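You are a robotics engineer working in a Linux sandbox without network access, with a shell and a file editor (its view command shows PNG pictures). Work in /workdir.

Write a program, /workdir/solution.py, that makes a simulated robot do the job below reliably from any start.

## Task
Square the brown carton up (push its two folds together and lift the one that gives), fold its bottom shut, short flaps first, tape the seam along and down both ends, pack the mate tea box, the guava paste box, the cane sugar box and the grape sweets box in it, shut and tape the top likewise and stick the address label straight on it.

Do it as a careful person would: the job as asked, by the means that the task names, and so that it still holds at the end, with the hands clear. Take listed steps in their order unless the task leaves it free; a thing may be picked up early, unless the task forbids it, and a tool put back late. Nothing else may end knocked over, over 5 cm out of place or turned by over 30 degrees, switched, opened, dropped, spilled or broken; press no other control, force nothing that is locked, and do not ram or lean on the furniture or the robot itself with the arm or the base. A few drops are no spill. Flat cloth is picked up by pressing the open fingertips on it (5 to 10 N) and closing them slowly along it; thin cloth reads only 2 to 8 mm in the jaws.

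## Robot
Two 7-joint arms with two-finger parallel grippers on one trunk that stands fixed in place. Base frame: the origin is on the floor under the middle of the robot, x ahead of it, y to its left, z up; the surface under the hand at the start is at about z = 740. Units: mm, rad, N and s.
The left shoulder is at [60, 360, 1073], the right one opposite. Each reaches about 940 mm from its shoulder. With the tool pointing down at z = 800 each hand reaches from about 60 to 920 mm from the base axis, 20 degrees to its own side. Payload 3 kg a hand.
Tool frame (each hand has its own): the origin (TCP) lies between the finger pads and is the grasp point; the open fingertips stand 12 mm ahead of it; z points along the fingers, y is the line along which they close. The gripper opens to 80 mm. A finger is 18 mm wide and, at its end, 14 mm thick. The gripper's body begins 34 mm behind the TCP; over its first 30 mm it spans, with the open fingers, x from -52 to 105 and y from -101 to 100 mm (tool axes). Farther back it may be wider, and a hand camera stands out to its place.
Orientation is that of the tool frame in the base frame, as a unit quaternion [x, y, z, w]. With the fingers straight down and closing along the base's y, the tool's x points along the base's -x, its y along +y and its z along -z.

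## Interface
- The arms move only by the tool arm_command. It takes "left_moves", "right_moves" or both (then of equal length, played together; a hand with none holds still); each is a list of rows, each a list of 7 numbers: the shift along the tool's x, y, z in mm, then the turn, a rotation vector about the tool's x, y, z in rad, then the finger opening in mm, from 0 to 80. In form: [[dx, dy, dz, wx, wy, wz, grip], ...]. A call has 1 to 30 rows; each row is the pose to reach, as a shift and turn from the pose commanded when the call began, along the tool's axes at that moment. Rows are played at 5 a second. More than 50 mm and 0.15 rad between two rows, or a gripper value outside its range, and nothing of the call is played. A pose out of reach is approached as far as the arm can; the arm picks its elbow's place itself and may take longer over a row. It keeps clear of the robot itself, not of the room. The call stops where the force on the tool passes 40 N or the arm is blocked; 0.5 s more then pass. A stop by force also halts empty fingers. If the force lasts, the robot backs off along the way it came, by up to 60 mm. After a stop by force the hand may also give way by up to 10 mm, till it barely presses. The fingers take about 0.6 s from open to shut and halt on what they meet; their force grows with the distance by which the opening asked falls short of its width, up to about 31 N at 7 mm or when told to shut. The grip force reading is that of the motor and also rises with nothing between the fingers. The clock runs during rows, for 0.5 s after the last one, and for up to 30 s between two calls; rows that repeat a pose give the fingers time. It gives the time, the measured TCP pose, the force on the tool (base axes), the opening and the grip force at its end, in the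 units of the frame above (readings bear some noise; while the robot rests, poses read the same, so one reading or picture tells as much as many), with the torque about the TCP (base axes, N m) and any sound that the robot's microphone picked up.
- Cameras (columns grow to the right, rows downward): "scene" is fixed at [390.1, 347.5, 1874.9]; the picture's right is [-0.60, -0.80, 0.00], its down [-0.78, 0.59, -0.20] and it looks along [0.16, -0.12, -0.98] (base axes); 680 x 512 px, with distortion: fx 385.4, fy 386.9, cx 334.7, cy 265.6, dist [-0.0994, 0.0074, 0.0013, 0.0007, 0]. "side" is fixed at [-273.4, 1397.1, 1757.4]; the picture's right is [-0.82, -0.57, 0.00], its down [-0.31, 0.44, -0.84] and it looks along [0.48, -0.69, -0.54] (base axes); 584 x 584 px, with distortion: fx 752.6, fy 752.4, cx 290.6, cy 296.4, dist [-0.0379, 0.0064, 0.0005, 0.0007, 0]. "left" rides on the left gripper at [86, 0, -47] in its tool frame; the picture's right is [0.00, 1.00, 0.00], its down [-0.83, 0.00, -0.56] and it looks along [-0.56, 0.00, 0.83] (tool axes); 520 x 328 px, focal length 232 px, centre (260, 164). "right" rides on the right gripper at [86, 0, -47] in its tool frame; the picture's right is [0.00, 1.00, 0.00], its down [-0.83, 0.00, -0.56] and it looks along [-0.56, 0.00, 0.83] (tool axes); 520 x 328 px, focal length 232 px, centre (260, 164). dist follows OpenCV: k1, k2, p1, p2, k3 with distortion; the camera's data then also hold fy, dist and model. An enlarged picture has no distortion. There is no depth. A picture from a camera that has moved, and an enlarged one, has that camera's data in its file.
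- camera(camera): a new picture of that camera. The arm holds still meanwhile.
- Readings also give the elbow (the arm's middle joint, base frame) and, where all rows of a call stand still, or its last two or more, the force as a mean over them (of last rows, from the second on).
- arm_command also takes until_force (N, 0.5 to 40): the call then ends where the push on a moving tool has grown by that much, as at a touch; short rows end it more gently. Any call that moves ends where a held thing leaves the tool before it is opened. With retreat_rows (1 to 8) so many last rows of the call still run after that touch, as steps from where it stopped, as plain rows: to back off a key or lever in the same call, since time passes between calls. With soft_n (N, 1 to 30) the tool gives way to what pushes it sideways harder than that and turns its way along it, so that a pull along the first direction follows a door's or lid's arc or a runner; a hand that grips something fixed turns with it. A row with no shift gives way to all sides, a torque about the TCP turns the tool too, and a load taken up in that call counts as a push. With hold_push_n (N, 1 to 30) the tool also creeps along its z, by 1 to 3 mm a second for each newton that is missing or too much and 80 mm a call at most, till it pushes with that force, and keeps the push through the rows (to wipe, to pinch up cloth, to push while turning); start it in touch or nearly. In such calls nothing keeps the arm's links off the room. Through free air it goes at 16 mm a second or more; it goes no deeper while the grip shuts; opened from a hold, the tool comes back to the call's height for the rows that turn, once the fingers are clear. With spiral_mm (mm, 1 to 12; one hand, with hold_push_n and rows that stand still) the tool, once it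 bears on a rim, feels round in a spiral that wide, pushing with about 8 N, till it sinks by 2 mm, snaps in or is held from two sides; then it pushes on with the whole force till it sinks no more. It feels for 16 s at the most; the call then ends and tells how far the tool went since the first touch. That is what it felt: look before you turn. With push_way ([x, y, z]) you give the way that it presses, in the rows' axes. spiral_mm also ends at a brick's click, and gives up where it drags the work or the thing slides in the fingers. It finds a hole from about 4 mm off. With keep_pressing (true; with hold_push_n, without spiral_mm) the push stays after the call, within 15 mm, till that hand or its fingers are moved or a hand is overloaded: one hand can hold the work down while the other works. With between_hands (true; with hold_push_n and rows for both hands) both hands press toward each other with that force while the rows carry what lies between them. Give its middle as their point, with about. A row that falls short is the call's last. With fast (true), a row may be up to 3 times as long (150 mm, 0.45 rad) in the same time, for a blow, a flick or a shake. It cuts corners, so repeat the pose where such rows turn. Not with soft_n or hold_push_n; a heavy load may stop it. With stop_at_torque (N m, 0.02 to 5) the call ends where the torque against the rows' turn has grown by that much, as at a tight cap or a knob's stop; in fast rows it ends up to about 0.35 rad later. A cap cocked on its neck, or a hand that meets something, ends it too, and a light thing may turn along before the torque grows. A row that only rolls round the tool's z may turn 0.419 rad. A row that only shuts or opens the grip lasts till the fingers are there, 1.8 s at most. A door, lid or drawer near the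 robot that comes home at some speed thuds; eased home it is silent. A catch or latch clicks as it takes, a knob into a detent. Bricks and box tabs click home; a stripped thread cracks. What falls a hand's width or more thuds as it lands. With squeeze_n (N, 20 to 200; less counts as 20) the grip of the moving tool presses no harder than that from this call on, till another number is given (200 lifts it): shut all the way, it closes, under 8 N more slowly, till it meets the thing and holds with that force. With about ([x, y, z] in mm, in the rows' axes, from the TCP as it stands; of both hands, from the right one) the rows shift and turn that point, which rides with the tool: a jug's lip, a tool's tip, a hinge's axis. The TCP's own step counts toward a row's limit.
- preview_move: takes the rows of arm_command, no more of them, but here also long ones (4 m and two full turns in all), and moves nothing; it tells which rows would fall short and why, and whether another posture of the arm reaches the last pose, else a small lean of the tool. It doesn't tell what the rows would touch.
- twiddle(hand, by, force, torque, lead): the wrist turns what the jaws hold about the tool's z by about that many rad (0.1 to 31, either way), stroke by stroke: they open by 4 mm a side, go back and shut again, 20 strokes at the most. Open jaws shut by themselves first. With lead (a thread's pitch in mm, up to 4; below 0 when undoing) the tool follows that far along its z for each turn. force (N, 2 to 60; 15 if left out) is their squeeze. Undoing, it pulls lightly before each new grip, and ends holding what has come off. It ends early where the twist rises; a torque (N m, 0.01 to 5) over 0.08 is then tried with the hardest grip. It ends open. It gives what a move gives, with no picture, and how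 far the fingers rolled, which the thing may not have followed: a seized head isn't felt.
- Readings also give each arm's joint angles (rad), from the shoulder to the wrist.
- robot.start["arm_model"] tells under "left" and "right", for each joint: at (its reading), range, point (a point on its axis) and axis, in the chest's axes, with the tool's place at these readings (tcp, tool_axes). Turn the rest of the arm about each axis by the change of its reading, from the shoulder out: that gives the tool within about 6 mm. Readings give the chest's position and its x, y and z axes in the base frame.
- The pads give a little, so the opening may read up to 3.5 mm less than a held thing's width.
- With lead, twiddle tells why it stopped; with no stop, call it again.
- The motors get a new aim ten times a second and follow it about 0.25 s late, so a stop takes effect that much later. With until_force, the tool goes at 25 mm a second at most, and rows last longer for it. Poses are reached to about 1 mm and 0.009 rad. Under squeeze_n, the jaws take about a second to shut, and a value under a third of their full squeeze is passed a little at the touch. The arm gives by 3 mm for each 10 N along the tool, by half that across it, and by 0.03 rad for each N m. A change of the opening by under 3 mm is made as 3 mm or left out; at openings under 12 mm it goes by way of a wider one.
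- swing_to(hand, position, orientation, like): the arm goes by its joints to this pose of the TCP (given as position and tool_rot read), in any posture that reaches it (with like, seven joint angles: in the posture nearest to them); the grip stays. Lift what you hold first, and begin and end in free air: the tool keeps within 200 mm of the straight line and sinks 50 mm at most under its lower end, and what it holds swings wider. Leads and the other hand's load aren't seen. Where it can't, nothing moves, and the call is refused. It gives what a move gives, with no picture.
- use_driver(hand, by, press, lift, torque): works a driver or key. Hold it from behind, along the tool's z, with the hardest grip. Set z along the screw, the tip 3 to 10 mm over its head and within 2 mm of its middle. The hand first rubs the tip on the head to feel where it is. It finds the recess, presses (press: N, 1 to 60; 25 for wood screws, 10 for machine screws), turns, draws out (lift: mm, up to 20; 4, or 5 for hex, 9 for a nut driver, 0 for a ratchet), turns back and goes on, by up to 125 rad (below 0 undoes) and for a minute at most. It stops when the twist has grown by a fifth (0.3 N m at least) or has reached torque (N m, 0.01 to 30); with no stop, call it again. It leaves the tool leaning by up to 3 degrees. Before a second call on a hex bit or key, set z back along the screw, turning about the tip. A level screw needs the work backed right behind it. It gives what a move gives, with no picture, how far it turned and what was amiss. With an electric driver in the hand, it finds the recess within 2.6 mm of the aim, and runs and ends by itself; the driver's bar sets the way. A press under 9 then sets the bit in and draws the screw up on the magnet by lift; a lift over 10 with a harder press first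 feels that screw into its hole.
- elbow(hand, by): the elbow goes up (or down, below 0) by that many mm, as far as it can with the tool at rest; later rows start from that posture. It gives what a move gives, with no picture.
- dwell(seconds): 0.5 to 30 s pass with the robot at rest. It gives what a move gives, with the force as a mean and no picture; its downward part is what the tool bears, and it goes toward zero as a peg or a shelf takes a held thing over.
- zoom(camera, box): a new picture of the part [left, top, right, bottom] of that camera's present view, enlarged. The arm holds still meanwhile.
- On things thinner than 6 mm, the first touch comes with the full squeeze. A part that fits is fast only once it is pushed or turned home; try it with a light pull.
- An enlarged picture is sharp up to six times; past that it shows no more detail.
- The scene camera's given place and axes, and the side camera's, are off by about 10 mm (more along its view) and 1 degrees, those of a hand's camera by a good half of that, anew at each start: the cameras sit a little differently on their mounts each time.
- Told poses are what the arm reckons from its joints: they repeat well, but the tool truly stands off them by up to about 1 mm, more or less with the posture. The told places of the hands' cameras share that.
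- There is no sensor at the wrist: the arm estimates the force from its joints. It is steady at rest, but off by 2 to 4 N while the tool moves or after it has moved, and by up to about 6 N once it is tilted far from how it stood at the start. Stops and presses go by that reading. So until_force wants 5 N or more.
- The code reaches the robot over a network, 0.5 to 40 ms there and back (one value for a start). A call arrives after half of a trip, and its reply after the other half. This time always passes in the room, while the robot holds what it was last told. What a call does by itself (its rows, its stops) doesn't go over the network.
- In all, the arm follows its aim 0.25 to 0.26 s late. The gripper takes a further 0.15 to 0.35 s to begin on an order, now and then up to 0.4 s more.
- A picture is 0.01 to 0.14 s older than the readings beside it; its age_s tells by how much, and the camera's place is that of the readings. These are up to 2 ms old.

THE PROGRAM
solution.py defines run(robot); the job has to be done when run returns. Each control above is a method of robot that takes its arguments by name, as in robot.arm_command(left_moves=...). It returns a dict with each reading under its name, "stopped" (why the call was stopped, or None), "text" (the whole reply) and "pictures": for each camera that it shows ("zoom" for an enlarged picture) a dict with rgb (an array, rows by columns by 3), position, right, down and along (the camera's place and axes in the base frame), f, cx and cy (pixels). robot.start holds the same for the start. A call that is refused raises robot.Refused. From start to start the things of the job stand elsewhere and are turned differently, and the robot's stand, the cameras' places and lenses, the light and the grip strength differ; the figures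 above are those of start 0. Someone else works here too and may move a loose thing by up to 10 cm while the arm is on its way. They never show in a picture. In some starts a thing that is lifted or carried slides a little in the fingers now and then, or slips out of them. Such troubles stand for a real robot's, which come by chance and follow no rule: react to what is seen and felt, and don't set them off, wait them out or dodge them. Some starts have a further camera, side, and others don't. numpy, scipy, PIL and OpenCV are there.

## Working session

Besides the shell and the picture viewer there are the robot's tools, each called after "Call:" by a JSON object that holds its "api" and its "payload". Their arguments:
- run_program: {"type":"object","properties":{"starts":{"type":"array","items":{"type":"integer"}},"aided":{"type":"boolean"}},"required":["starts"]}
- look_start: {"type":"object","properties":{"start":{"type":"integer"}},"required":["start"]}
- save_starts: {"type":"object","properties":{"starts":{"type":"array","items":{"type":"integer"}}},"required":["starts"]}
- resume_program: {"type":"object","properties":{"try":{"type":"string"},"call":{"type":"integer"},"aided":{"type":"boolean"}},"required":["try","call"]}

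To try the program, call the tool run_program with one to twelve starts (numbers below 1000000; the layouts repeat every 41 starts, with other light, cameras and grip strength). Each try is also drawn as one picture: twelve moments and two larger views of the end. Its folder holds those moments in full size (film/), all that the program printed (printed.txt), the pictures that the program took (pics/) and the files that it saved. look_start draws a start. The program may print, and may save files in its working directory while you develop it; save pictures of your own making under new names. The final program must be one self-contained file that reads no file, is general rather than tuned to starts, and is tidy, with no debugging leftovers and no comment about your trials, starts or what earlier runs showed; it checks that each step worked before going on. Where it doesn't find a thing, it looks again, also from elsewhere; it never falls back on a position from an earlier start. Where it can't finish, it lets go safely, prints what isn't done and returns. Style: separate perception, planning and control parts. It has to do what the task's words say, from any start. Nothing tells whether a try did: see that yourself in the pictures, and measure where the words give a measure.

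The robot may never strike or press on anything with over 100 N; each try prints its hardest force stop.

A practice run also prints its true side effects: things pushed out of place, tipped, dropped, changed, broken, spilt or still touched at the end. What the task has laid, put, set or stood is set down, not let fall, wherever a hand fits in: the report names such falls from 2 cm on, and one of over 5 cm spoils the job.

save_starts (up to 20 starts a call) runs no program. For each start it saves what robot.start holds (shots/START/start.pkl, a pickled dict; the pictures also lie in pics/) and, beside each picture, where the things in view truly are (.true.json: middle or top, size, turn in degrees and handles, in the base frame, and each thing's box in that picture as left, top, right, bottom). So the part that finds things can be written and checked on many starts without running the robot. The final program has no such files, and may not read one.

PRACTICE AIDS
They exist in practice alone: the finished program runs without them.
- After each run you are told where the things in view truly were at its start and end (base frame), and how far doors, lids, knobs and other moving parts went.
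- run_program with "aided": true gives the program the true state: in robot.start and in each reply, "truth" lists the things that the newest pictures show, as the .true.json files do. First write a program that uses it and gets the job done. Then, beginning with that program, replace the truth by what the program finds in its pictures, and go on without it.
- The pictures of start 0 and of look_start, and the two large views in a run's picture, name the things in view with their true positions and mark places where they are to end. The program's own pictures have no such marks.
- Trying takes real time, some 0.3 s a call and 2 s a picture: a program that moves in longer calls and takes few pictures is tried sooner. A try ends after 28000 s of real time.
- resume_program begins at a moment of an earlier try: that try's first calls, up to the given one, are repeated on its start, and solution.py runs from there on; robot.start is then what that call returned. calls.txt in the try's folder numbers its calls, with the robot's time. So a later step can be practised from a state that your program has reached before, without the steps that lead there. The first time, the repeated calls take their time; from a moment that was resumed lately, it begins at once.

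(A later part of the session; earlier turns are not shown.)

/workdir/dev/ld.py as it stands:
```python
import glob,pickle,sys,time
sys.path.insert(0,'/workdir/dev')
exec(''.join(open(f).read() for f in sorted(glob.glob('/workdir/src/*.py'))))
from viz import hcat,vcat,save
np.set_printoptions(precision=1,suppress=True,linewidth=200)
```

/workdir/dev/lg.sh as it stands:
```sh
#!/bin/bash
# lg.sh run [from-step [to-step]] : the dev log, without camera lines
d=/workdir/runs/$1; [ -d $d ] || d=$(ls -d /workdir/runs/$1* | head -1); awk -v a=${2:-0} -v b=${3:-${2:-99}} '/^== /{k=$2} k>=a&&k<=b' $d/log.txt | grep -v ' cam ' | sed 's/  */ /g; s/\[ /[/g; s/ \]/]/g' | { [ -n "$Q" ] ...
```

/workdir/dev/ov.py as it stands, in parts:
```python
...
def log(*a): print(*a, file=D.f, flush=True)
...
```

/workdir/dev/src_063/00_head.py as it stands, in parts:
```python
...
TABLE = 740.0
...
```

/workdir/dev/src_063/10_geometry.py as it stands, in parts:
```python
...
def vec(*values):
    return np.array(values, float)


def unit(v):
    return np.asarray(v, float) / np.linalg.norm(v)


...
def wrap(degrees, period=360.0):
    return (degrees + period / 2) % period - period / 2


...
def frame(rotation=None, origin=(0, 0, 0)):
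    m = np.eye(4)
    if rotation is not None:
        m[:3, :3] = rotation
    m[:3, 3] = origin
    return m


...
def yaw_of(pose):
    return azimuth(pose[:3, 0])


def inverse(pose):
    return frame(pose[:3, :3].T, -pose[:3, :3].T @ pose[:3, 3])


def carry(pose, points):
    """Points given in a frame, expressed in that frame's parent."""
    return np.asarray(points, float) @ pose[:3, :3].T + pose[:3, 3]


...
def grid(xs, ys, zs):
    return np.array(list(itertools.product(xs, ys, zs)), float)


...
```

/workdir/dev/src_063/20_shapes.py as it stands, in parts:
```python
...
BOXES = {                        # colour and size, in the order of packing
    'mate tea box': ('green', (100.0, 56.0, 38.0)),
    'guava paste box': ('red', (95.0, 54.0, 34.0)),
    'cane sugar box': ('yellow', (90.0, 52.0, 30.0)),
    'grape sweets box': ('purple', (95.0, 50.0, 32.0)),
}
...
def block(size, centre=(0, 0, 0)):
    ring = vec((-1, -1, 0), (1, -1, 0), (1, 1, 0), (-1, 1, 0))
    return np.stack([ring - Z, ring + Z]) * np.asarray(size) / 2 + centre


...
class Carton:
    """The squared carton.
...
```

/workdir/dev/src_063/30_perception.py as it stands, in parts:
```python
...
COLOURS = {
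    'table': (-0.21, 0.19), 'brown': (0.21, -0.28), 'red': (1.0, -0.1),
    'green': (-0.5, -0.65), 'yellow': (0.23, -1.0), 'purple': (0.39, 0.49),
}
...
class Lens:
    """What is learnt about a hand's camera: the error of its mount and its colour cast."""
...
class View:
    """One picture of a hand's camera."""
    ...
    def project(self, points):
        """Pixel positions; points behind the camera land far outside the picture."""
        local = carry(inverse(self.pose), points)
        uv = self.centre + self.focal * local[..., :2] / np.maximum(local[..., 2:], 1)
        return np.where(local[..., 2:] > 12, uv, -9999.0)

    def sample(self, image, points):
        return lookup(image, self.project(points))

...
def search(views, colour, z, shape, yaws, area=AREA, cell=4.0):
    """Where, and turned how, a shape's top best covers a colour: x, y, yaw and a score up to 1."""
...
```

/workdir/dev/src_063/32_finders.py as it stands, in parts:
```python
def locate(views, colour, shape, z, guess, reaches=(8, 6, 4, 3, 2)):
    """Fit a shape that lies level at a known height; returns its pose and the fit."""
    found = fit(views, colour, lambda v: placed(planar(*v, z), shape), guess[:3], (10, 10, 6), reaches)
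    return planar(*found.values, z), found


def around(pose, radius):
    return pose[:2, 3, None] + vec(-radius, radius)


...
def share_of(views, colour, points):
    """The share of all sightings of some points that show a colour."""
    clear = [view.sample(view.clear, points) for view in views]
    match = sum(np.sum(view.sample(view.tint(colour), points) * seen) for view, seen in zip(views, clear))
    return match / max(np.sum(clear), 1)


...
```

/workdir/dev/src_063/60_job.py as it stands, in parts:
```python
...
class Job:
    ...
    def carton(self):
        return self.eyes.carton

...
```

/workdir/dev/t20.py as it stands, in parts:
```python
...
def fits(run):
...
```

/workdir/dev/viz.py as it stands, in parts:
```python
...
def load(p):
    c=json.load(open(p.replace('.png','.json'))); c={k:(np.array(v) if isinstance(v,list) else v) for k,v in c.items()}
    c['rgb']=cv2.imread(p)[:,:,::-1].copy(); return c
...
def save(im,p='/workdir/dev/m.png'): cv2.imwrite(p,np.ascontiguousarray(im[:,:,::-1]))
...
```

```bash
cd /workdir; cat > dev/t22.py <<'E'
exec(open('/workdir/dev/t20.py').read().split("if __name__")[0])
data={}
for s in (2,6,7,10,13,26,27,36):
    data[s]=[f for f in fits('063_start%d'%s) if f[0]<0]
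pickle.dump({s:[(n,vars(c),[(v.rgb.astype(np.uint8),v.told,v.focal,v.centre,v.clear>.5,vars(v.lens)) for v in vs],t) for n,c,vs,t in d] for s,d in data.items()},open('/tmp/inside.pkl','wb'))
rows=[]
for s in (6,10,13,27,36):
    ims=[]; last=None
    for n,c,vs,t in data[s]:
        k=sum(abs(carry(inverse(c.ground),t[b]['centre'])[1])<110 for b in BOXES)
        if k==last: continue
        last=k; v=vs[0]; uv=v.project(carry(c.ground,(0,0,c.crease))).astype(int)
        im=v.rgb[max(uv[1]-120,0):uv[1]+120,uv[0]-95:uv[0]+95]
        ims.append(cv2.resize(np.clip(255*(im/255)**.55,0,255).astype(np.uint8),(285,330)))
    rows.append(np.hstack(ims[:4]))
from PIL import Image
Image.fromarray(np.vstack(rows[:4])).save('dev/m.png')
E
python3 dev/t22.py
```

```text
(no output)
```

View /workdir/dev/m.png

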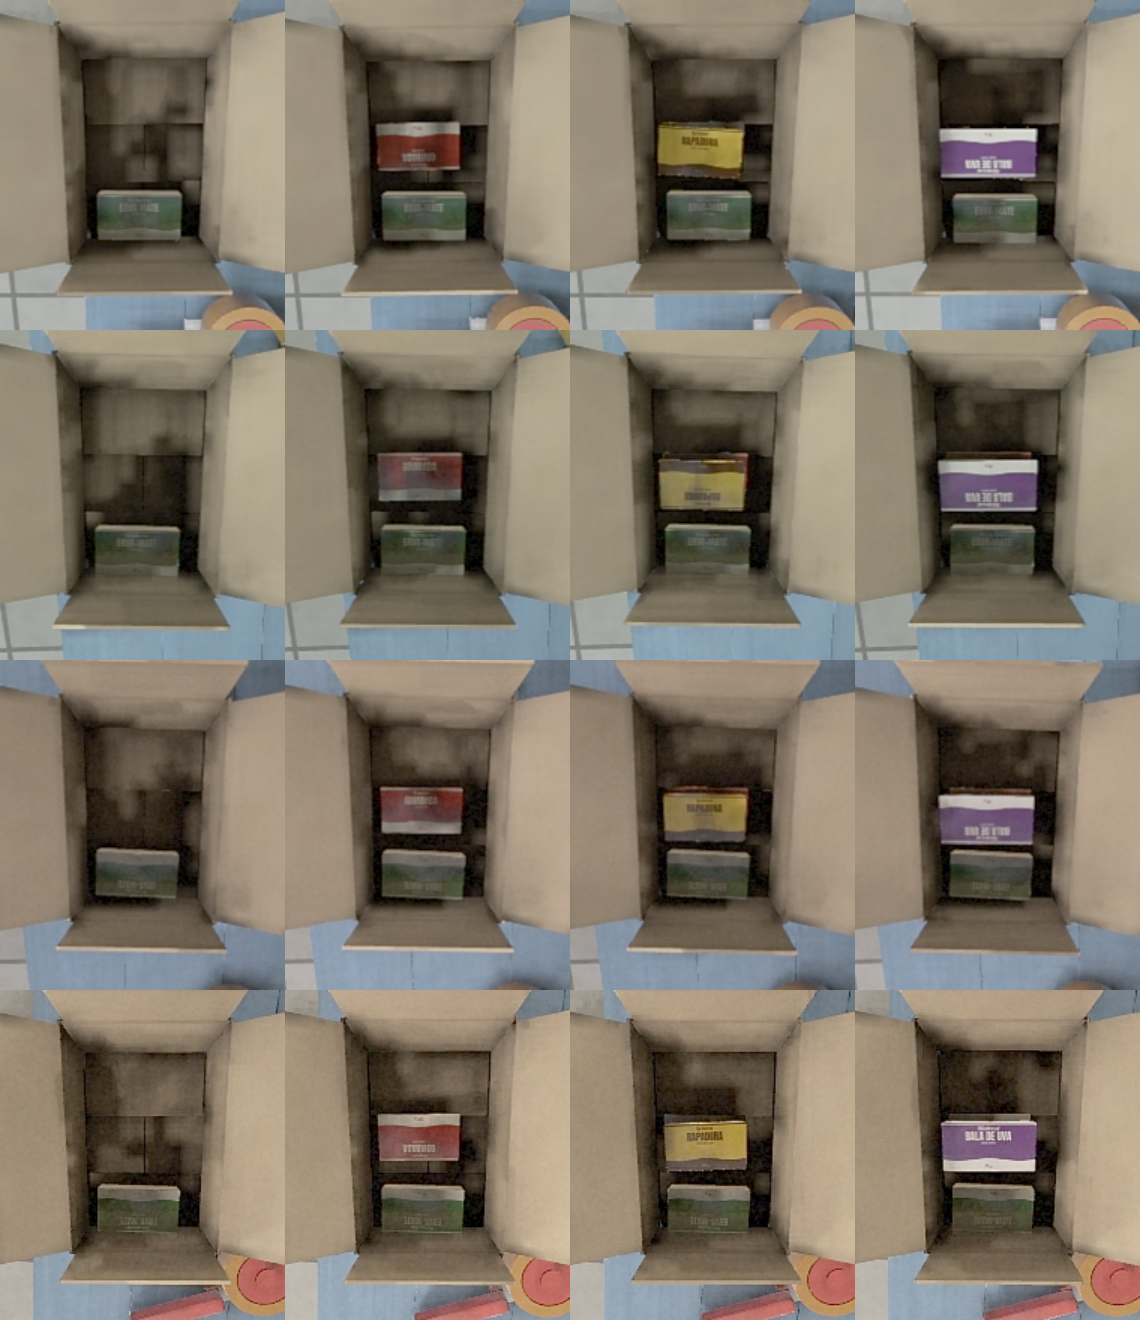

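```bash
cd /workdir; grep -h "left the tool" runs/0[56]*/log.txt /dev/null -H | grep -v SETBACK | sed 's/  */ /g; s/|.*stopped/ stopped/' | cut -c1-150; cat > dev/t23.py <<'E'
exec(open('/workdir/dev/ld.py').read())
data=pickle.load(open('/tmp/inside.pkl','rb'))
def mk(v):
    rgb,told,f,c,clear,lens=v
    w=View(dict(right=told[:3,0],down=told[:3,1],along=told[:3,2],position=told[:3,3],f=f,cx=c[0]+.5,cy=c[1]+.5,rgb=rgb),frame(origin=(0,0,5000)),80,Lens(**lens)); w.clear=clear.astype(np.float32); return w
if __name__=='__main__':
  for s,d in data.items():
    last=None
    for n,c,vs,t in d:
        c=Carton(**c); v=mk(vs[0])
        ins=[b for b in BOXES if abs(carry(inverse(c.ground),t[b]['centre'])[1])<110 and abs(carry(inverse(c.ground),t[b]['centre'])[0])<75]
        if len(ins)==last: continue
        last=len(ins)
        logs=np.log(cv2.GaussianBlur(v.rgb,(0,0),2)+3); ch=logs[...,[0,2]]-logs[...,[1]]
        P=carry(c.ground,grid(range(-70,71,3),range(-105,106,3),[TABLE+70])); x=v.sample(ch,P); base=np.median(x,0)
        o=carry(inverse(c.ground),t[ins[-1]]['centre']); Q=carry(c.ground,o+grid(range(-35,36,3),range(-12,13,3),[BOXES[ins[-1]][1][2]/2]))
        out=[]
        for col in ('green','red','yellow','purple'):
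            h=np.array(COLOURS[col])-COLOURS['brown']; h=unit(h) if col!='green' else vec(-1,0); d_=x-base
            out.append('%s %.2f'%(col[0],np.percentile(d_@h-np.abs(d_@vec(-h[1],h[0]))*.7,95)))
        print(s,len(ins),'base',(base-v.lens.cast).round(2)*100,'box',100*(np.median(v.sample(ch,Q),0)-base),*out)
E
python3 dev/t23.py
```

```text
runs/056_start0/log.txt:#186 360s travel/rise L[ 510 389 1079] F[-1.9 -0.4 -0.4] w36  stopped in row 7 (left hand): the held thing left the tool; the 
runs/057_start0/log.txt:#271 494s put_in/travel L[ 493 296 1130] F[-1.5 -0.2 -0.2] w34  stopped in row 6 (left hand): the held thing left the tool; th
runs/060_start26/log.txt:#130 178s travel/rise R[ 725 -189 1212] F[ 0. 0.7 -0.6] w0  stopped in row 11 (right hand): the held thing left the tool; the
runs/060_start36/log.txt:#280 427s travel/rise L[461 432 821] F[-1.2 2. -2.6] w35  stopped in row 1 (left hand): the held thing left the tool; the com
runs/062_start2/log.txt:#207 320s tape/take_gun R[ 630 -396 806] F[-2.3 -0.8 -0.9] w0  stopped in row 6 (right hand): the held thing left the tool; th
runs/062_start7/log.txt:#412 658s pack/take_box L[547 170 820] F[-0.8 0.6 0.4] w42  stopped in row 4 (left hand): the held thing left the tool; the co
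runs/063_start7/log.txt:#337 530s put_in/bring L[730 161 822] F[0.4 0.2 0.3] w25 q[-0.1 0.7 0.3 1.9 -0.8 0.2 -2.5]  stopped in row 1 (left hand): the 
runs/063_start7/log.txt:#390 608s pack/take_box L[683 277 813] F[-0.4 0.8 1.2] w32  stopped in row 4 (left hand): the held thing left the tool; the co
2 1 base [ 21. -31.] box [-25.  -0.] g 0.17 r 0.05 y 0.08 p 0.04
2 2 base [ 20. -27.] box [42.3 21. ] g 0.14 r 0.35 y 0.10 p 0.16
6 1 base [ 21. -31.] box [-28.5  -0.7] g 0.26 r 0.01 y 0.10 p 0.03
6 2 base [ 21. -28.] box [93.8 -4.4] g 0.26 r 0.68 y 0.09 p 0.08
6 3 base [ 22. -32.] box [  5.6 -95.8] g 0.31 r 0.03 y 0.92 p 0.06
6 4 base [ 22. -28.] box [25.8 83.5] g 0.23 r 0.02 y 0.11 p 0.87
7 1 base [ 21. -34.] box [-27.   -7.7] g 0.21 r 0.04 y 0.10 p 0.06
7 2 base [ 21. -29.] box [35.8 21.4] g 0.19 r 0.31 y 0.12 p 0.18
7 3 base [ 22. -34.] box [  2.4 -38.7] g 0.21 r 0.05 y 0.41 p 0.14
7 4 base [ 22. -29.] box [10.4 69.5] g 0.20 r 0.02 y 0.14 p 0.74
10 1 base [ 20. -32.] box [-18.1  -8.4] g 0.13 r 0.04 y 0.10 p 0.05
10 2 base [ 20. -28.] box [28.7 23.4] g 0.14 r 0.31 y 0.10 p 0.16
10 3 base [ 21. -32.] box [  2.3 -36.2] g 0.13 r 0.06 y 0.36 p 0.10
10 4 base [ 20. -27.] box [16.8 74.7] g 0.13 r 0.01 y 0.13 p 0.77
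13 1 base [ 22. -32.] box [-28.3  12.2] g 0.17 r 0.06 y 0.07 p 0.04
13 2 base [ 21. -27.] box [35.3 22.7] g 0.17 r 0.41 y 0.10 p 0.14
13 3 base [ 23. -33.] box [  1.6 -37.4] g 0.20 r 0.09 y 0.46 p 0.12
13 4 base [ 22. -26.] box [11.2 68. ] g 0.14 r 0.04 y 0.10 p 0.69
26 1 base [ 24. -35.] box [-28.5 -15.7] g 0.26 r 0.09 y 0.07 p 0.06
26 2 base [ 23. -31.] box [101.1   0.1] g 0.25 r 0.75 y 0.06 p 0.11
26 3 base [ 26. -35.] box [   2.4 -105.3] g 0.28 r 0.09 y 1.01 p 0.13
26 4 base [ 23. -25.] box [26.7 82. ] g 0.24 r 0.08 y 0.12 p 0.88
27 1 base [ 22. -33.] box [-21.8  -8.8] g 0.14 r 0.05 y 0.11 p 0.07
27 2 base [ 22. -28.] box [52.  18.5] g 0.16 r 0.42 y 0.11 p 0.14
27 3 base [ 22. -34.] box [  3.5 -50.4] g 0.15 r 0.07 y 0.50 p 0.17
27 4 base [ 21. -25.] box [15.2 73.1] g 0.09 r 0.03 y 0.13 p 0.75
36 1 base [ 24. -36.] box [-35.7 -15.7] g 0.29 r 0.05 y 0.12 p 0.06
36 2 base [ 24. -31.] box [56.6 21.7] g 0.24 r 0.58 y 0.13 p 0.10
36 3 base [ 25. -35.] box [  2.1 -55.2] g 0.26 r 0.06 y 0.60 p 0.11
36 4 base [ 24. -28.] box [15.4 74. ] g 0.25 r 0.10 y 0.10 p 0.84
```

```bash
cd /workdir; cat > dev/t24.py <<'E'
exec(open('/workdir/dev/t23.py').read().split("if __name__")[0])
DIM = {'board': (0, 0), 'white': (-0.16, 0.26), 'green': (-0.25, -0.03), 'red': (0.42, 0.15), 'yellow': (0.03, -0.5), 'purple': (0.15, 0.65)}
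def mark(view, carton):
    logs=np.log(cv2.GaussianBlur(view.rgb,(0,0),1.5)+3); ch=logs[...,[0,2]]-logs[...,[1]]
    P=carry(carton.ground,grid(range(-70,71,3),range(-105,106,3),[TABLE+70]))
    ch=ch-np.median(view.sample(ch,P),0)
    near=np.argmin([np.linalg.norm(ch-c,axis=-1) for c in DIM.values()],0)
    for i,k in enumerate(DIM):
        view.tints['dim '+k]=(near==i).astype(np.float32)
    for i,k in enumerate(DIM): view.tints['all '+k]=((near==i)|(near==1)).astype(np.float32)
    return P,near
ims=[]
for s,d in data.items():
    last=None; row=[]
    for n,c,vs,t in d:
        c=Carton(**c); v=mk(vs[0])
        ins=[b for b in BOXES if abs(carry(inverse(c.ground),t[b]['centre'])[1])<110 and abs(carry(inverse(c.ground),t[b]['centre'])[0])<75]
        if len(ins)==last: continue
        last=len(ins); P,near=mark(v,c); name=ins[-1]; colour,size=BOXES[name]; o=t[name]
        Pg=P[carry(inverse(c.ground),P)[:,1]>-25]
        z=o['centre'][2]
        guess = search([v], 'dim '+colour, z+size[2]/2, [block(size)], range(0, 180, 6), around(c.frame, 120))
        pose,f=locate([v],'all '+colour,[block(size)],z,guess,(14,10,6,4,3))
        print(s,len(ins),*['%s %.3f'%(k[0],share_of([v],'dim '+k,P)) for k in ('green','red','yellow','purple')],'g0 %.3f'%share_of([v],'dim green',Pg),'guess',guess[:2]-o['centre'][:2],'%.2f'%guess[3],'fit',pose[:2,3]-o['centre'][:2],'%.1f sup %.2f'%(wrap(yaw_of(pose)-o['yaw'],180),f.support))
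E
python3 dev/t24.py
```

```text
2 1 g 0.113 r 0.003 y 0.008 p 0.000 g0 0.000 guess [ 2.3 -4.5] 0.56 fit [-1.5 -1.3] 2.0 sup 0.63
2 2 g 0.121 r 0.099 y 0.014 p 0.000 g0 0.005 guess [-0.6 -7.1] 0.51 fit [ 0.7 -2.3] -1.7 sup 0.82
6 1 g 0.113 r 0.000 y 0.000 p 0.000 g0 0.000 guess [2.8 3.8] 0.59 fit [0.4 1.7] -1.0 sup 0.50
6 2 g 0.127 r 0.111 y 0.000 p 0.000 g0 0.000 guess [ 0.2 -4.7] 0.61 fit [0.8 0.5] -0.4 sup 0.88
6 3 g 0.115 r 0.002 y 0.160 p 0.000 g0 0.000 guess [-0.7  3.1] 0.85 fit [0.5 1.2] -0.2 sup 0.80
6 4 g 0.126 r 0.000 y 0.002 p 0.108 g0 0.000 guess [  0.3 -11.3] 0.52 fit [1.2 0.3] -0.5 sup 0.73
7 1 g 0.130 r 0.000 y 0.001 p 0.001 g0 0.000 guess [-0.8 -8.4] 0.68 fit [-0.6 -0.9] -0.2 sup 0.77
7 2 g 0.129 r 0.096 y 0.008 p 0.000 g0 0.000 guess [-0.2 -5.2] 0.53 fit [-0.9 -1.8] -0.8 sup 0.87
7 3 g 0.127 r 0.000 y 0.100 p 0.000 g0 0.000 guess [3.5 6.1] 0.55 fit [-0.4 -0.6] -0.3 sup 0.85
7 4 g 0.129 r 0.001 y 0.017 p 0.101 g0 0.000 guess [0.6 0.8] 0.48 fit [-0.5 -0.6] 1.2 sup 0.97
10 1 g 0.093 r 0.000 y 0.005 p 0.000 g0 0.000 guess [2.7 4.1] 0.48 fit [-11.3  -4.8] 5.5 sup 0.44
10 2 g 0.108 r 0.089 y 0.009 p 0.000 g0 0.000 guess [5.3 5.3] 0.51 fit [-1.2 -1.2] 0.5 sup 0.78
10 3 g 0.096 r 0.015 y 0.107 p 0.000 g0 0.000 guess [ 1.3 -0.3] 0.57 fit [0.3 1.2] 2.6 sup 0.62
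10 4 g 0.091 r 0.004 y 0.010 p 0.114 g0 0.000 guess [  0.8 -11.9] 0.50 fit [-1.3 -0.3] 0.6 sup 0.72
13 1 g 0.107 r 0.001 y 0.000 p 0.000 g0 0.001 guess [ -1.3 -13.7] 0.55 fit [-9.6 -0.1] -1.1 sup 0.74
13 2 g 0.127 r 0.110 y 0.007 p 0.000 g0 0.001 guess [1.8 5.6] 0.59 fit [ 0.5 -1.6] 0.4 sup 0.88
13 3 g 0.124 r 0.026 y 0.117 p 0.000 g0 0.000 guess [3.8 2.1] 0.63 fit [ 1.1 -1.4] 0.3 sup 0.85
13 4 g 0.118 r 0.002 y 0.002 p 0.107 g0 0.002 guess [ -0.  -12.5] 0.52 fit [-0.1 -1.7] -0.8 sup 0.84
26 1 g 0.122 r 0.000 y 0.001 p 0.000 g0 0.000 guess [0.9 3.7] 0.62 fit [0.6 0.5] -1.1 sup 0.52
26 2 g 0.128 r 0.120 y 0.000 p 0.000 g0 0.000 guess [0.3 7.9] 0.66 fit [1.1 0.8] 0.3 sup 0.64
26 3 g 0.127 r 0.022 y 0.171 p 0.000 g0 0.000 guess [ 1.5 -0.6] 0.90 fit [ 0.5 -1.1] -1.2 sup 0.87
26 4 g 0.147 r 0.004 y 0.017 p 0.110 g0 0.004 guess [  1.4 -11.9] 0.51 fit [ 0.2 -0.8] 0.2 sup 0.79
27 1 g 0.120 r 0.000 y 0.011 p 0.001 g0 0.000 guess [ 1.8 -2.6] 0.63 fit [-10.1  -0.9] 0.7 sup 0.55
27 2 g 0.135 r 0.104 y 0.012 p 0.000 g0 0.000 guess [ 1.1 -8.6] 0.57 fit [ 1.3 -1.6] -0.1 sup 0.82
27 3 g 0.113 r 0.004 y 0.117 p 0.001 g0 0.000 guess [2.3 1.7] 0.64 fit [ 0.8 -0.4] 0.3 sup 0.68
27 4 g 0.098 r 0.004 y 0.033 p 0.110 g0 0.002 guess [-0.6 -2.5] 0.53 fit [ 0.9 -0.9] -0.4 sup 0.78
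36 1 g 0.143 r 0.000 y 0.001 p 0.000 g0 0.000 guess [0.3 7.6] 0.75 fit [-0.6  3.6] 0.3 sup 0.57
36 2 g 0.131 r 0.106 y 0.030 p 0.000 g0 0.001 guess [1.5 7. ] 0.59 fit [1.5 1. ] 0.1 sup 0.92
36 3 g 0.144 r 0.012 y 0.150 p 0.000 g0 0.000 guess [-1.8  5. ] 0.75 fit [0.5 1.7] 0.1 sup 0.63
36 4 g 0.141 r 0.026 y 0.017 p 0.113 g0 0.003 guess [-1.  3.] 0.53 fit [0.1 0.9] -0.5 sup 0.89
```

```bash
cd /workdir; Q=1 W=400 dev/lg.sh 063_start26/ 14 14 | sed 's/| C\[.*rt=9[0-9]//' | cut -c1-170 | sed -n '8,21p;50,68p'; Q=1 W=400 dev/lg.sh 063_start26/ 4 4 | sed 's/| C\[.*rb=9[0-9]//' | cut -c1-170 | grep -E "bring|travel.*R\[" ; cat dev/fake.py | head -70 | cut -c1-200
```

```text
 carton [656.3 52.9 3.6] skew -0.3 [91.2 90.9 90.4 90.] sup 0.88/480 moved [0.3 -0.1 0.4] err[-0.1 0.5 0.3] 0.6 
#427 702s look_from/travel R[699 -271 1130] F[1.2 0.6 -1.7] w80 q[0.6 0.3 -0.5 1.5 0.1 1.3 -1.5]  
 locate red [675.6 -194.8 4.7] score 0.84 sup 0.96/146 red tape gun err[1.6 -1.8] 0.7
#430 705s take_gun/travel R[733 -189 1129] F[-1.6 -0.7 0.6] w50 q[0.7 0.5 -0.6 1.3 0.3 1.4 0.]  
#431 707s take_gun/travel R[734 -189 816] F[-0.4 -0.8 -1.5] w50 q[0.6 0.9 -0.5 1.6 0.5 0.8 -0.1]  
 locate red [670.6 -195. 4.] score 0.00 sup 0.61/199 red tape gun err[-3.4 -2.] -0.0
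#433 710s tape/take_gun R[734 -189 771] F[-0.2 -1.6 1.1] w50  
#434 712s take_gun/grip R[733 -189 771] F[-0.6 -0.4 1.] w22  GUN droop -0 dx -1 dz -0 f44
 angle pitch 30 of [30.]
#435 715s tape/take_gun R[661 -195 862] F[1.4 -0.4 -5.6] w22  GUN droop -1 dx -1 dz -0 f44
#436 preview right hand would fall short: row 15, 16, 17, 18, 19 (row 15: the arm would meet the other arm; short by 181.0 mm and 0.471 rad; no clear posture reaches the 
#437 721s lay_tape/bring R[707 -349 1026] F[4.2 2.5 -8.9] w22 q[1.2 0.9 -1.1 1.8 -0.9 1.1 0.3]  GUN droop -1 dx -1 dz 0 f44
#438 726s lay_tape/bring R[671 -220 976] F[-1.4 2. -7.] w22 q[1.6 1. -1.3 2.3 -2.8 0.8 1.3]  GUN droop -1 dx -1 dz 0 f44
 gun_sag -> -1.5580807678412383
#468 796s lay_tape/roll R[651 81 1113] F[-1.1 5. -6.2] w22  GUN droop -1 dx -1 dz 0 f44 heard: snap
#469 798s travel/rise R[651 82 1160] F[-0.9 3.6 -6.3] w22  GUN droop -1 dx -1 dz 0 f44
 sync right [-1. -0.3 1.5] 0.8
#470 REFUSED swing_to it found no way there; nothing moved
#471 REFUSED swing_to it found no way there; nothing moved
 SETBACK the right arm finds no way to its work
#472 799s _run_module_as_main/stand_back L[440 570 1178] F[0.1 0. 0.4] w72  GUN droop -1 dx -1 dz -0 f45
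#473 801s _run_module_as_main/stand_back R[651 81 1200] F[-2. 4.5 -6.7] w22  GUN droop -1 dx -1 dz 0 f44
#474 802s stand_back/rise R[651 81 1200] F[-2.1 4.7 -7.] w22  GUN droop -1 dx -1 dz -0 f44
#476 808s put_gun_back/bring R[838 -197 929] F[1.9 3.1 -8.] w22 q[1.1 1.2 -1.1 1.5 -0.8 0.5 -0.2]  GUN droop -1 dx -0 dz -0 f44
#477 814s put_gun_back/bring R[661 -196 906] F[0.7 0.4 -2.9] w22 q[0.6 0.8 -0.5 1.3 0.4 1.6 -0.]  GUN droop -1 dx -1 dz -0 f44
#478 818s empty_hands/put_gun_back R[711 -191 808] F[0.5 0.2 -2.8] w22  GUN droop -1 dx -1 dz 0 f44
#479 821s empty_hands/put_gun_back R[733 -190 771] F[-1.1 -0.4 -2.7] w22  GUN droop -1 dx -1 dz 1 f44
#480 824s put_gun_back/grip R[733 -191 770] F[0.3 -0.2 -0.7] w50  
#481 825s empty_hands/put_gun_back R[733 -190 821] F[-1.2 1.1 -0.7] w50  
#482 827s travel/rise L[440 570 1178] F[-1.3 -0.2 0.6] w72 R[734 -190 1131] F[0.3 0.9 0.2] w50  
#485 830s look_from/travel L[637 242 1130] F[-0.6 0.6 0.7] w80 q[-0.7 0.2 1. 1.8 -0.2 1.3 -1.2] R[635 -137 1131] F[0.2 -0.4 -1.4] w80 q[0.7 0.2 -0.4 1.7 0. 1.3 -1.2]  
 carton [655.8 49.5 3.5] skew -0.4 [93.5 92.8 90.6 90.3] sup 0.82/870 moved [-0.5 -3.4 -0.2] err[-0.5 0.7 0.3] 0.5 
== 14 taping the top (after call 487)
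#109 155s look_from/travel R[632 -128 1130] F[-0.5 -0.3 0.8] w80 q[0.5 0.2 -0.1 1.7 -0. 1.3 -1.2]  
#112 157s look_from/travel R[700 -272 1130] F[0. 2. -1.6] w80 q[0.4 0.3 -0.3 1.5 0. 1.3 -1.5]  
#115 161s take_gun/travel R[732 -188 1130] F[-0.1 -0.4 -0.5] w50 q[0.5 0.5 -0.4 1.3 0.2 1.4 0.1]  
#116 163s take_gun/travel R[733 -189 816] F[-0.5 1.5 0.3] w50 q[0.5 0.8 -0.3 1.6 0.3 0.8 -0.]  
#122 177s lay_tape/bring R[714 -368 1034] F[3.9 1.5 -7.5] w22 q[0.9 0.5 -0.7 1.8 -1. 1.1 0.1]  GUN droop -0 dx -0 dz 0 f44
#123 182s lay_tape/bring R[667 -213 1051] F[0.1 3.5 -7.1] w22 q[1.2 0.1 -0.9 2.4 -2.8 0.9 0.5]  GUN droop -1 dx -1 dz 0 f44
#155 257s put_gun_back/bring R[735 -132 1062] F[0.9 1.5 -5.7] w22 q[0.9 0.6 -0.5 1.6 -0.8 1.1 -0.5]  GUN droop -1 dx -1 dz 1 f44
#156 263s put_gun_back/bring R[661 -194 905] F[2.2 -0.4 -4.8] w22 q[0.5 0.8 -0.4 1.3 0.3 1.6 0.]  GUN droop -1 dx -1 dz -0 f44
#161 274s travel/rise L[440 570 1212] F[0. 2. 0.6] w72 R[733 -189 1130] F[0.4 0.2 0.1] w50  
#164 277s look_from/travel L[634 251 1130] F[-1.8 0.7 -0.2] w80 q[-0.9 0.2 1.2 1.8 -0.2 1.3 -1.2] R[633 -128 1130] F[0.3 0.2 -0.6] w80 q[0.6 0.2 -0.2 1.7 -0. 1.3 -1.2]  
# kinematic stand-in: checks plans of all layouts without the simulator
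exec(open('/workdir/dev/ld.py').read())
import json,viz,traceback
import os
V=os.environ.get('V')
class Fake:
    class Refused(Exception): pass
    def __init__(s,n):
        s.start=pickle.load(open(f'/workdir/shots/{n}/start.pkl','rb')); s.start.pop('pictures'); st=s.start
        ch=frame(np.transpose(st['chest axes']),st['chest position']); s.m={h:Arm(st['arm_model'][h],ch,SIDE[h]) for h in HANDS}
        s.q={h:s.m[h].at.copy() for h in HANDS}; s.P={h:frame(Rotation.from_quat(st[h+'_tool_rot']).as_matrix(),st[h+'_position']) for h in HANDS}; s.w=both(80); s.t=0; s.notes={}; s.tag=''; s.job=Non
    def rep(s,text=''):
        r=dict(text=text,stopped=None,clock=s.t)
        for h in HANDS: r.update({h+'_position':s.P[h][:3,3],h+'_tool_rot':Rotation.from_matrix(s.P[h][:3,:3]).as_quat(),h+'_contact_force':[0,0,0],h+'_grip_width':s.w[h],h+'_joint angles':s.q[h]})
        return r
    def note(s,k,v):
        k=s.tag+':'+k; s.notes[k]=min(s.notes.get(k,1e9),v)
    def mutual(s):
        if np.linalg.norm(s.P['left'][:3,3]-s.P['right'][:3,3])>520: return
        sh={};cap={}
        for h in HANDS:
            own=finger_shape(s.w[h])+hand_body_shape()[:3]
            if h=='right' and s.w[h]==0 and s.tag.startswith('tap'): own=own+placed(inverse(GUN_GRIP),gun_shape())
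            sh[h]=placed(s.P[h],own); pt=s.m[h].forward(s.q[h])[2]; fl=carry(s.P[h],(0,0,-125))
            cap[h]=np.vstack([np.linspace(a,b,6) for a,b in ((pt[3],pt[5]),(pt[5],pt[6]),(pt[6],fl))])
        g=np.linalg.norm(cap['left'][:,None]-cap['right'][None],axis=-1).min()-105
        G={'cc':g}
        for a,b in (HANDS,HANDS[::-1]):
            for i,pr in enumerate(sh[a]): G['%s%d-h'%(a[0],i)]=distance_to([pr],outline(sh[b],6)).min(); G['%s%d-c'%(a[0],i)]=distance_to([pr],cap[b]).min()-52
        k=min(G,key=G.get)
        if G[k]<(-8 if k[1:]=='2-h' else 0): s.note('mutual@%s %s'%([f.name for f in traceback.extract_stack() if f.name not in ('go','work','move','call','arm_command','mutual','travel')][-1],k),G[k]
    def arm_command(s,**k):
        P00=dict(s.P)
        for i in range(len(k.get('left_moves') or k['right_moves'])):
            if i%2: s.mutual()
            for h in HANDS:
                if h+'_moves' not in k: continue
                P0=P00[h]; row=k[h+'_moves'][i]
                P=P0@frame(Rotation.from_rotvec(row[3:6]).as_matrix(),row[:3]); d,a=apart(P,s.P[h]); assert d<=50 and a<=8.59
                q=s.m[h].solve(P,s.q[h])
                if q is None:
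                    s.note(h[0]+' UNREACH',0)
                    if V: print('UNREACH',s.tag,[f.name for f in traceback.extract_stack()[-6:-3]],h,P[:3,3],s.q[h])
                else:
                    s.q[h]=q; L=s.m[h].limits; sp=np.minimum(q-L[:,0],L[:,1]-q)
                    if sp.min()<.05: s.note(h[0]+' j%d'%(sp.argmin()+1),sp.min())
                    if q[3]<.6: s.note(h[0]+' stretch',q[3])
                s.P[h]=P; s.w[h]=row[6]
                if P[2,3]<1050 and s.job.room.things:
                    skip=[n for n in s.job.room.things if np.linalg.norm(s.job.room.things[n][:2,3]-P[:2,3])<62]
                    c=s.job.room.clearance(hand_points([P],row[6] or 22),skip)
                    if c<2: s.note(h[0]+' gap',c)
        if V=='2' and s.tag.startswith('tap'): print(s.tag,[f.name for f in traceback.extract_stack()[-6:-3]][-2:],*[(s.P[h][:3,3].round(),s.q[h],s.m[h].forward(s.q[h])[2][3].round()) for h in HANDS i
        s.t+=len(k.get('left_moves') or k['right_moves'])/5+.5; return s.rep()
    def swing_to(s,hand,position,orientation,like):
        for q in np.linspace(s.q[hand],like,12):
            s.q[hand]=q; s.P[hand]=s.m[hand].forward(q)[0]; s.mutual()
        s.P[hand]=frame(Rotation.from_quat(orientation).as_matrix(),position); s.q[hand]=np.array(like); s.t+=4; s.sw=getattr(s,'sw',0)+1; [s.note('swing with load',0) for _ in [0] if s.w[hand]==0 and
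    def preview_move(s,**k): return dict(text='')
    def dwell(s,seconds): s.t+=seconds; return s.rep()
def truth_of(n):
    t={}
    for f in glob.glob(f'/workdir/shots/{n}/pics/*.true.json'):
        for o in json.load(open(f))['things']: t[o['name']]=o
    return t
def expect(c,m): pass
Arms.holds=lambda s,h,w: s.opening[h]==0 and (w!=22 or h=='right' and J.gun_home is not None)
Lookout.look=lambda s,*h: [None]
Lookout.confirm_carton=Lookout.confirm_thing=lambda s,*h,**k: None
Lookout.FINDERS={n:(lambda v,n=n: J.room.things[n]) for n in Lookout.FINDERS}
```

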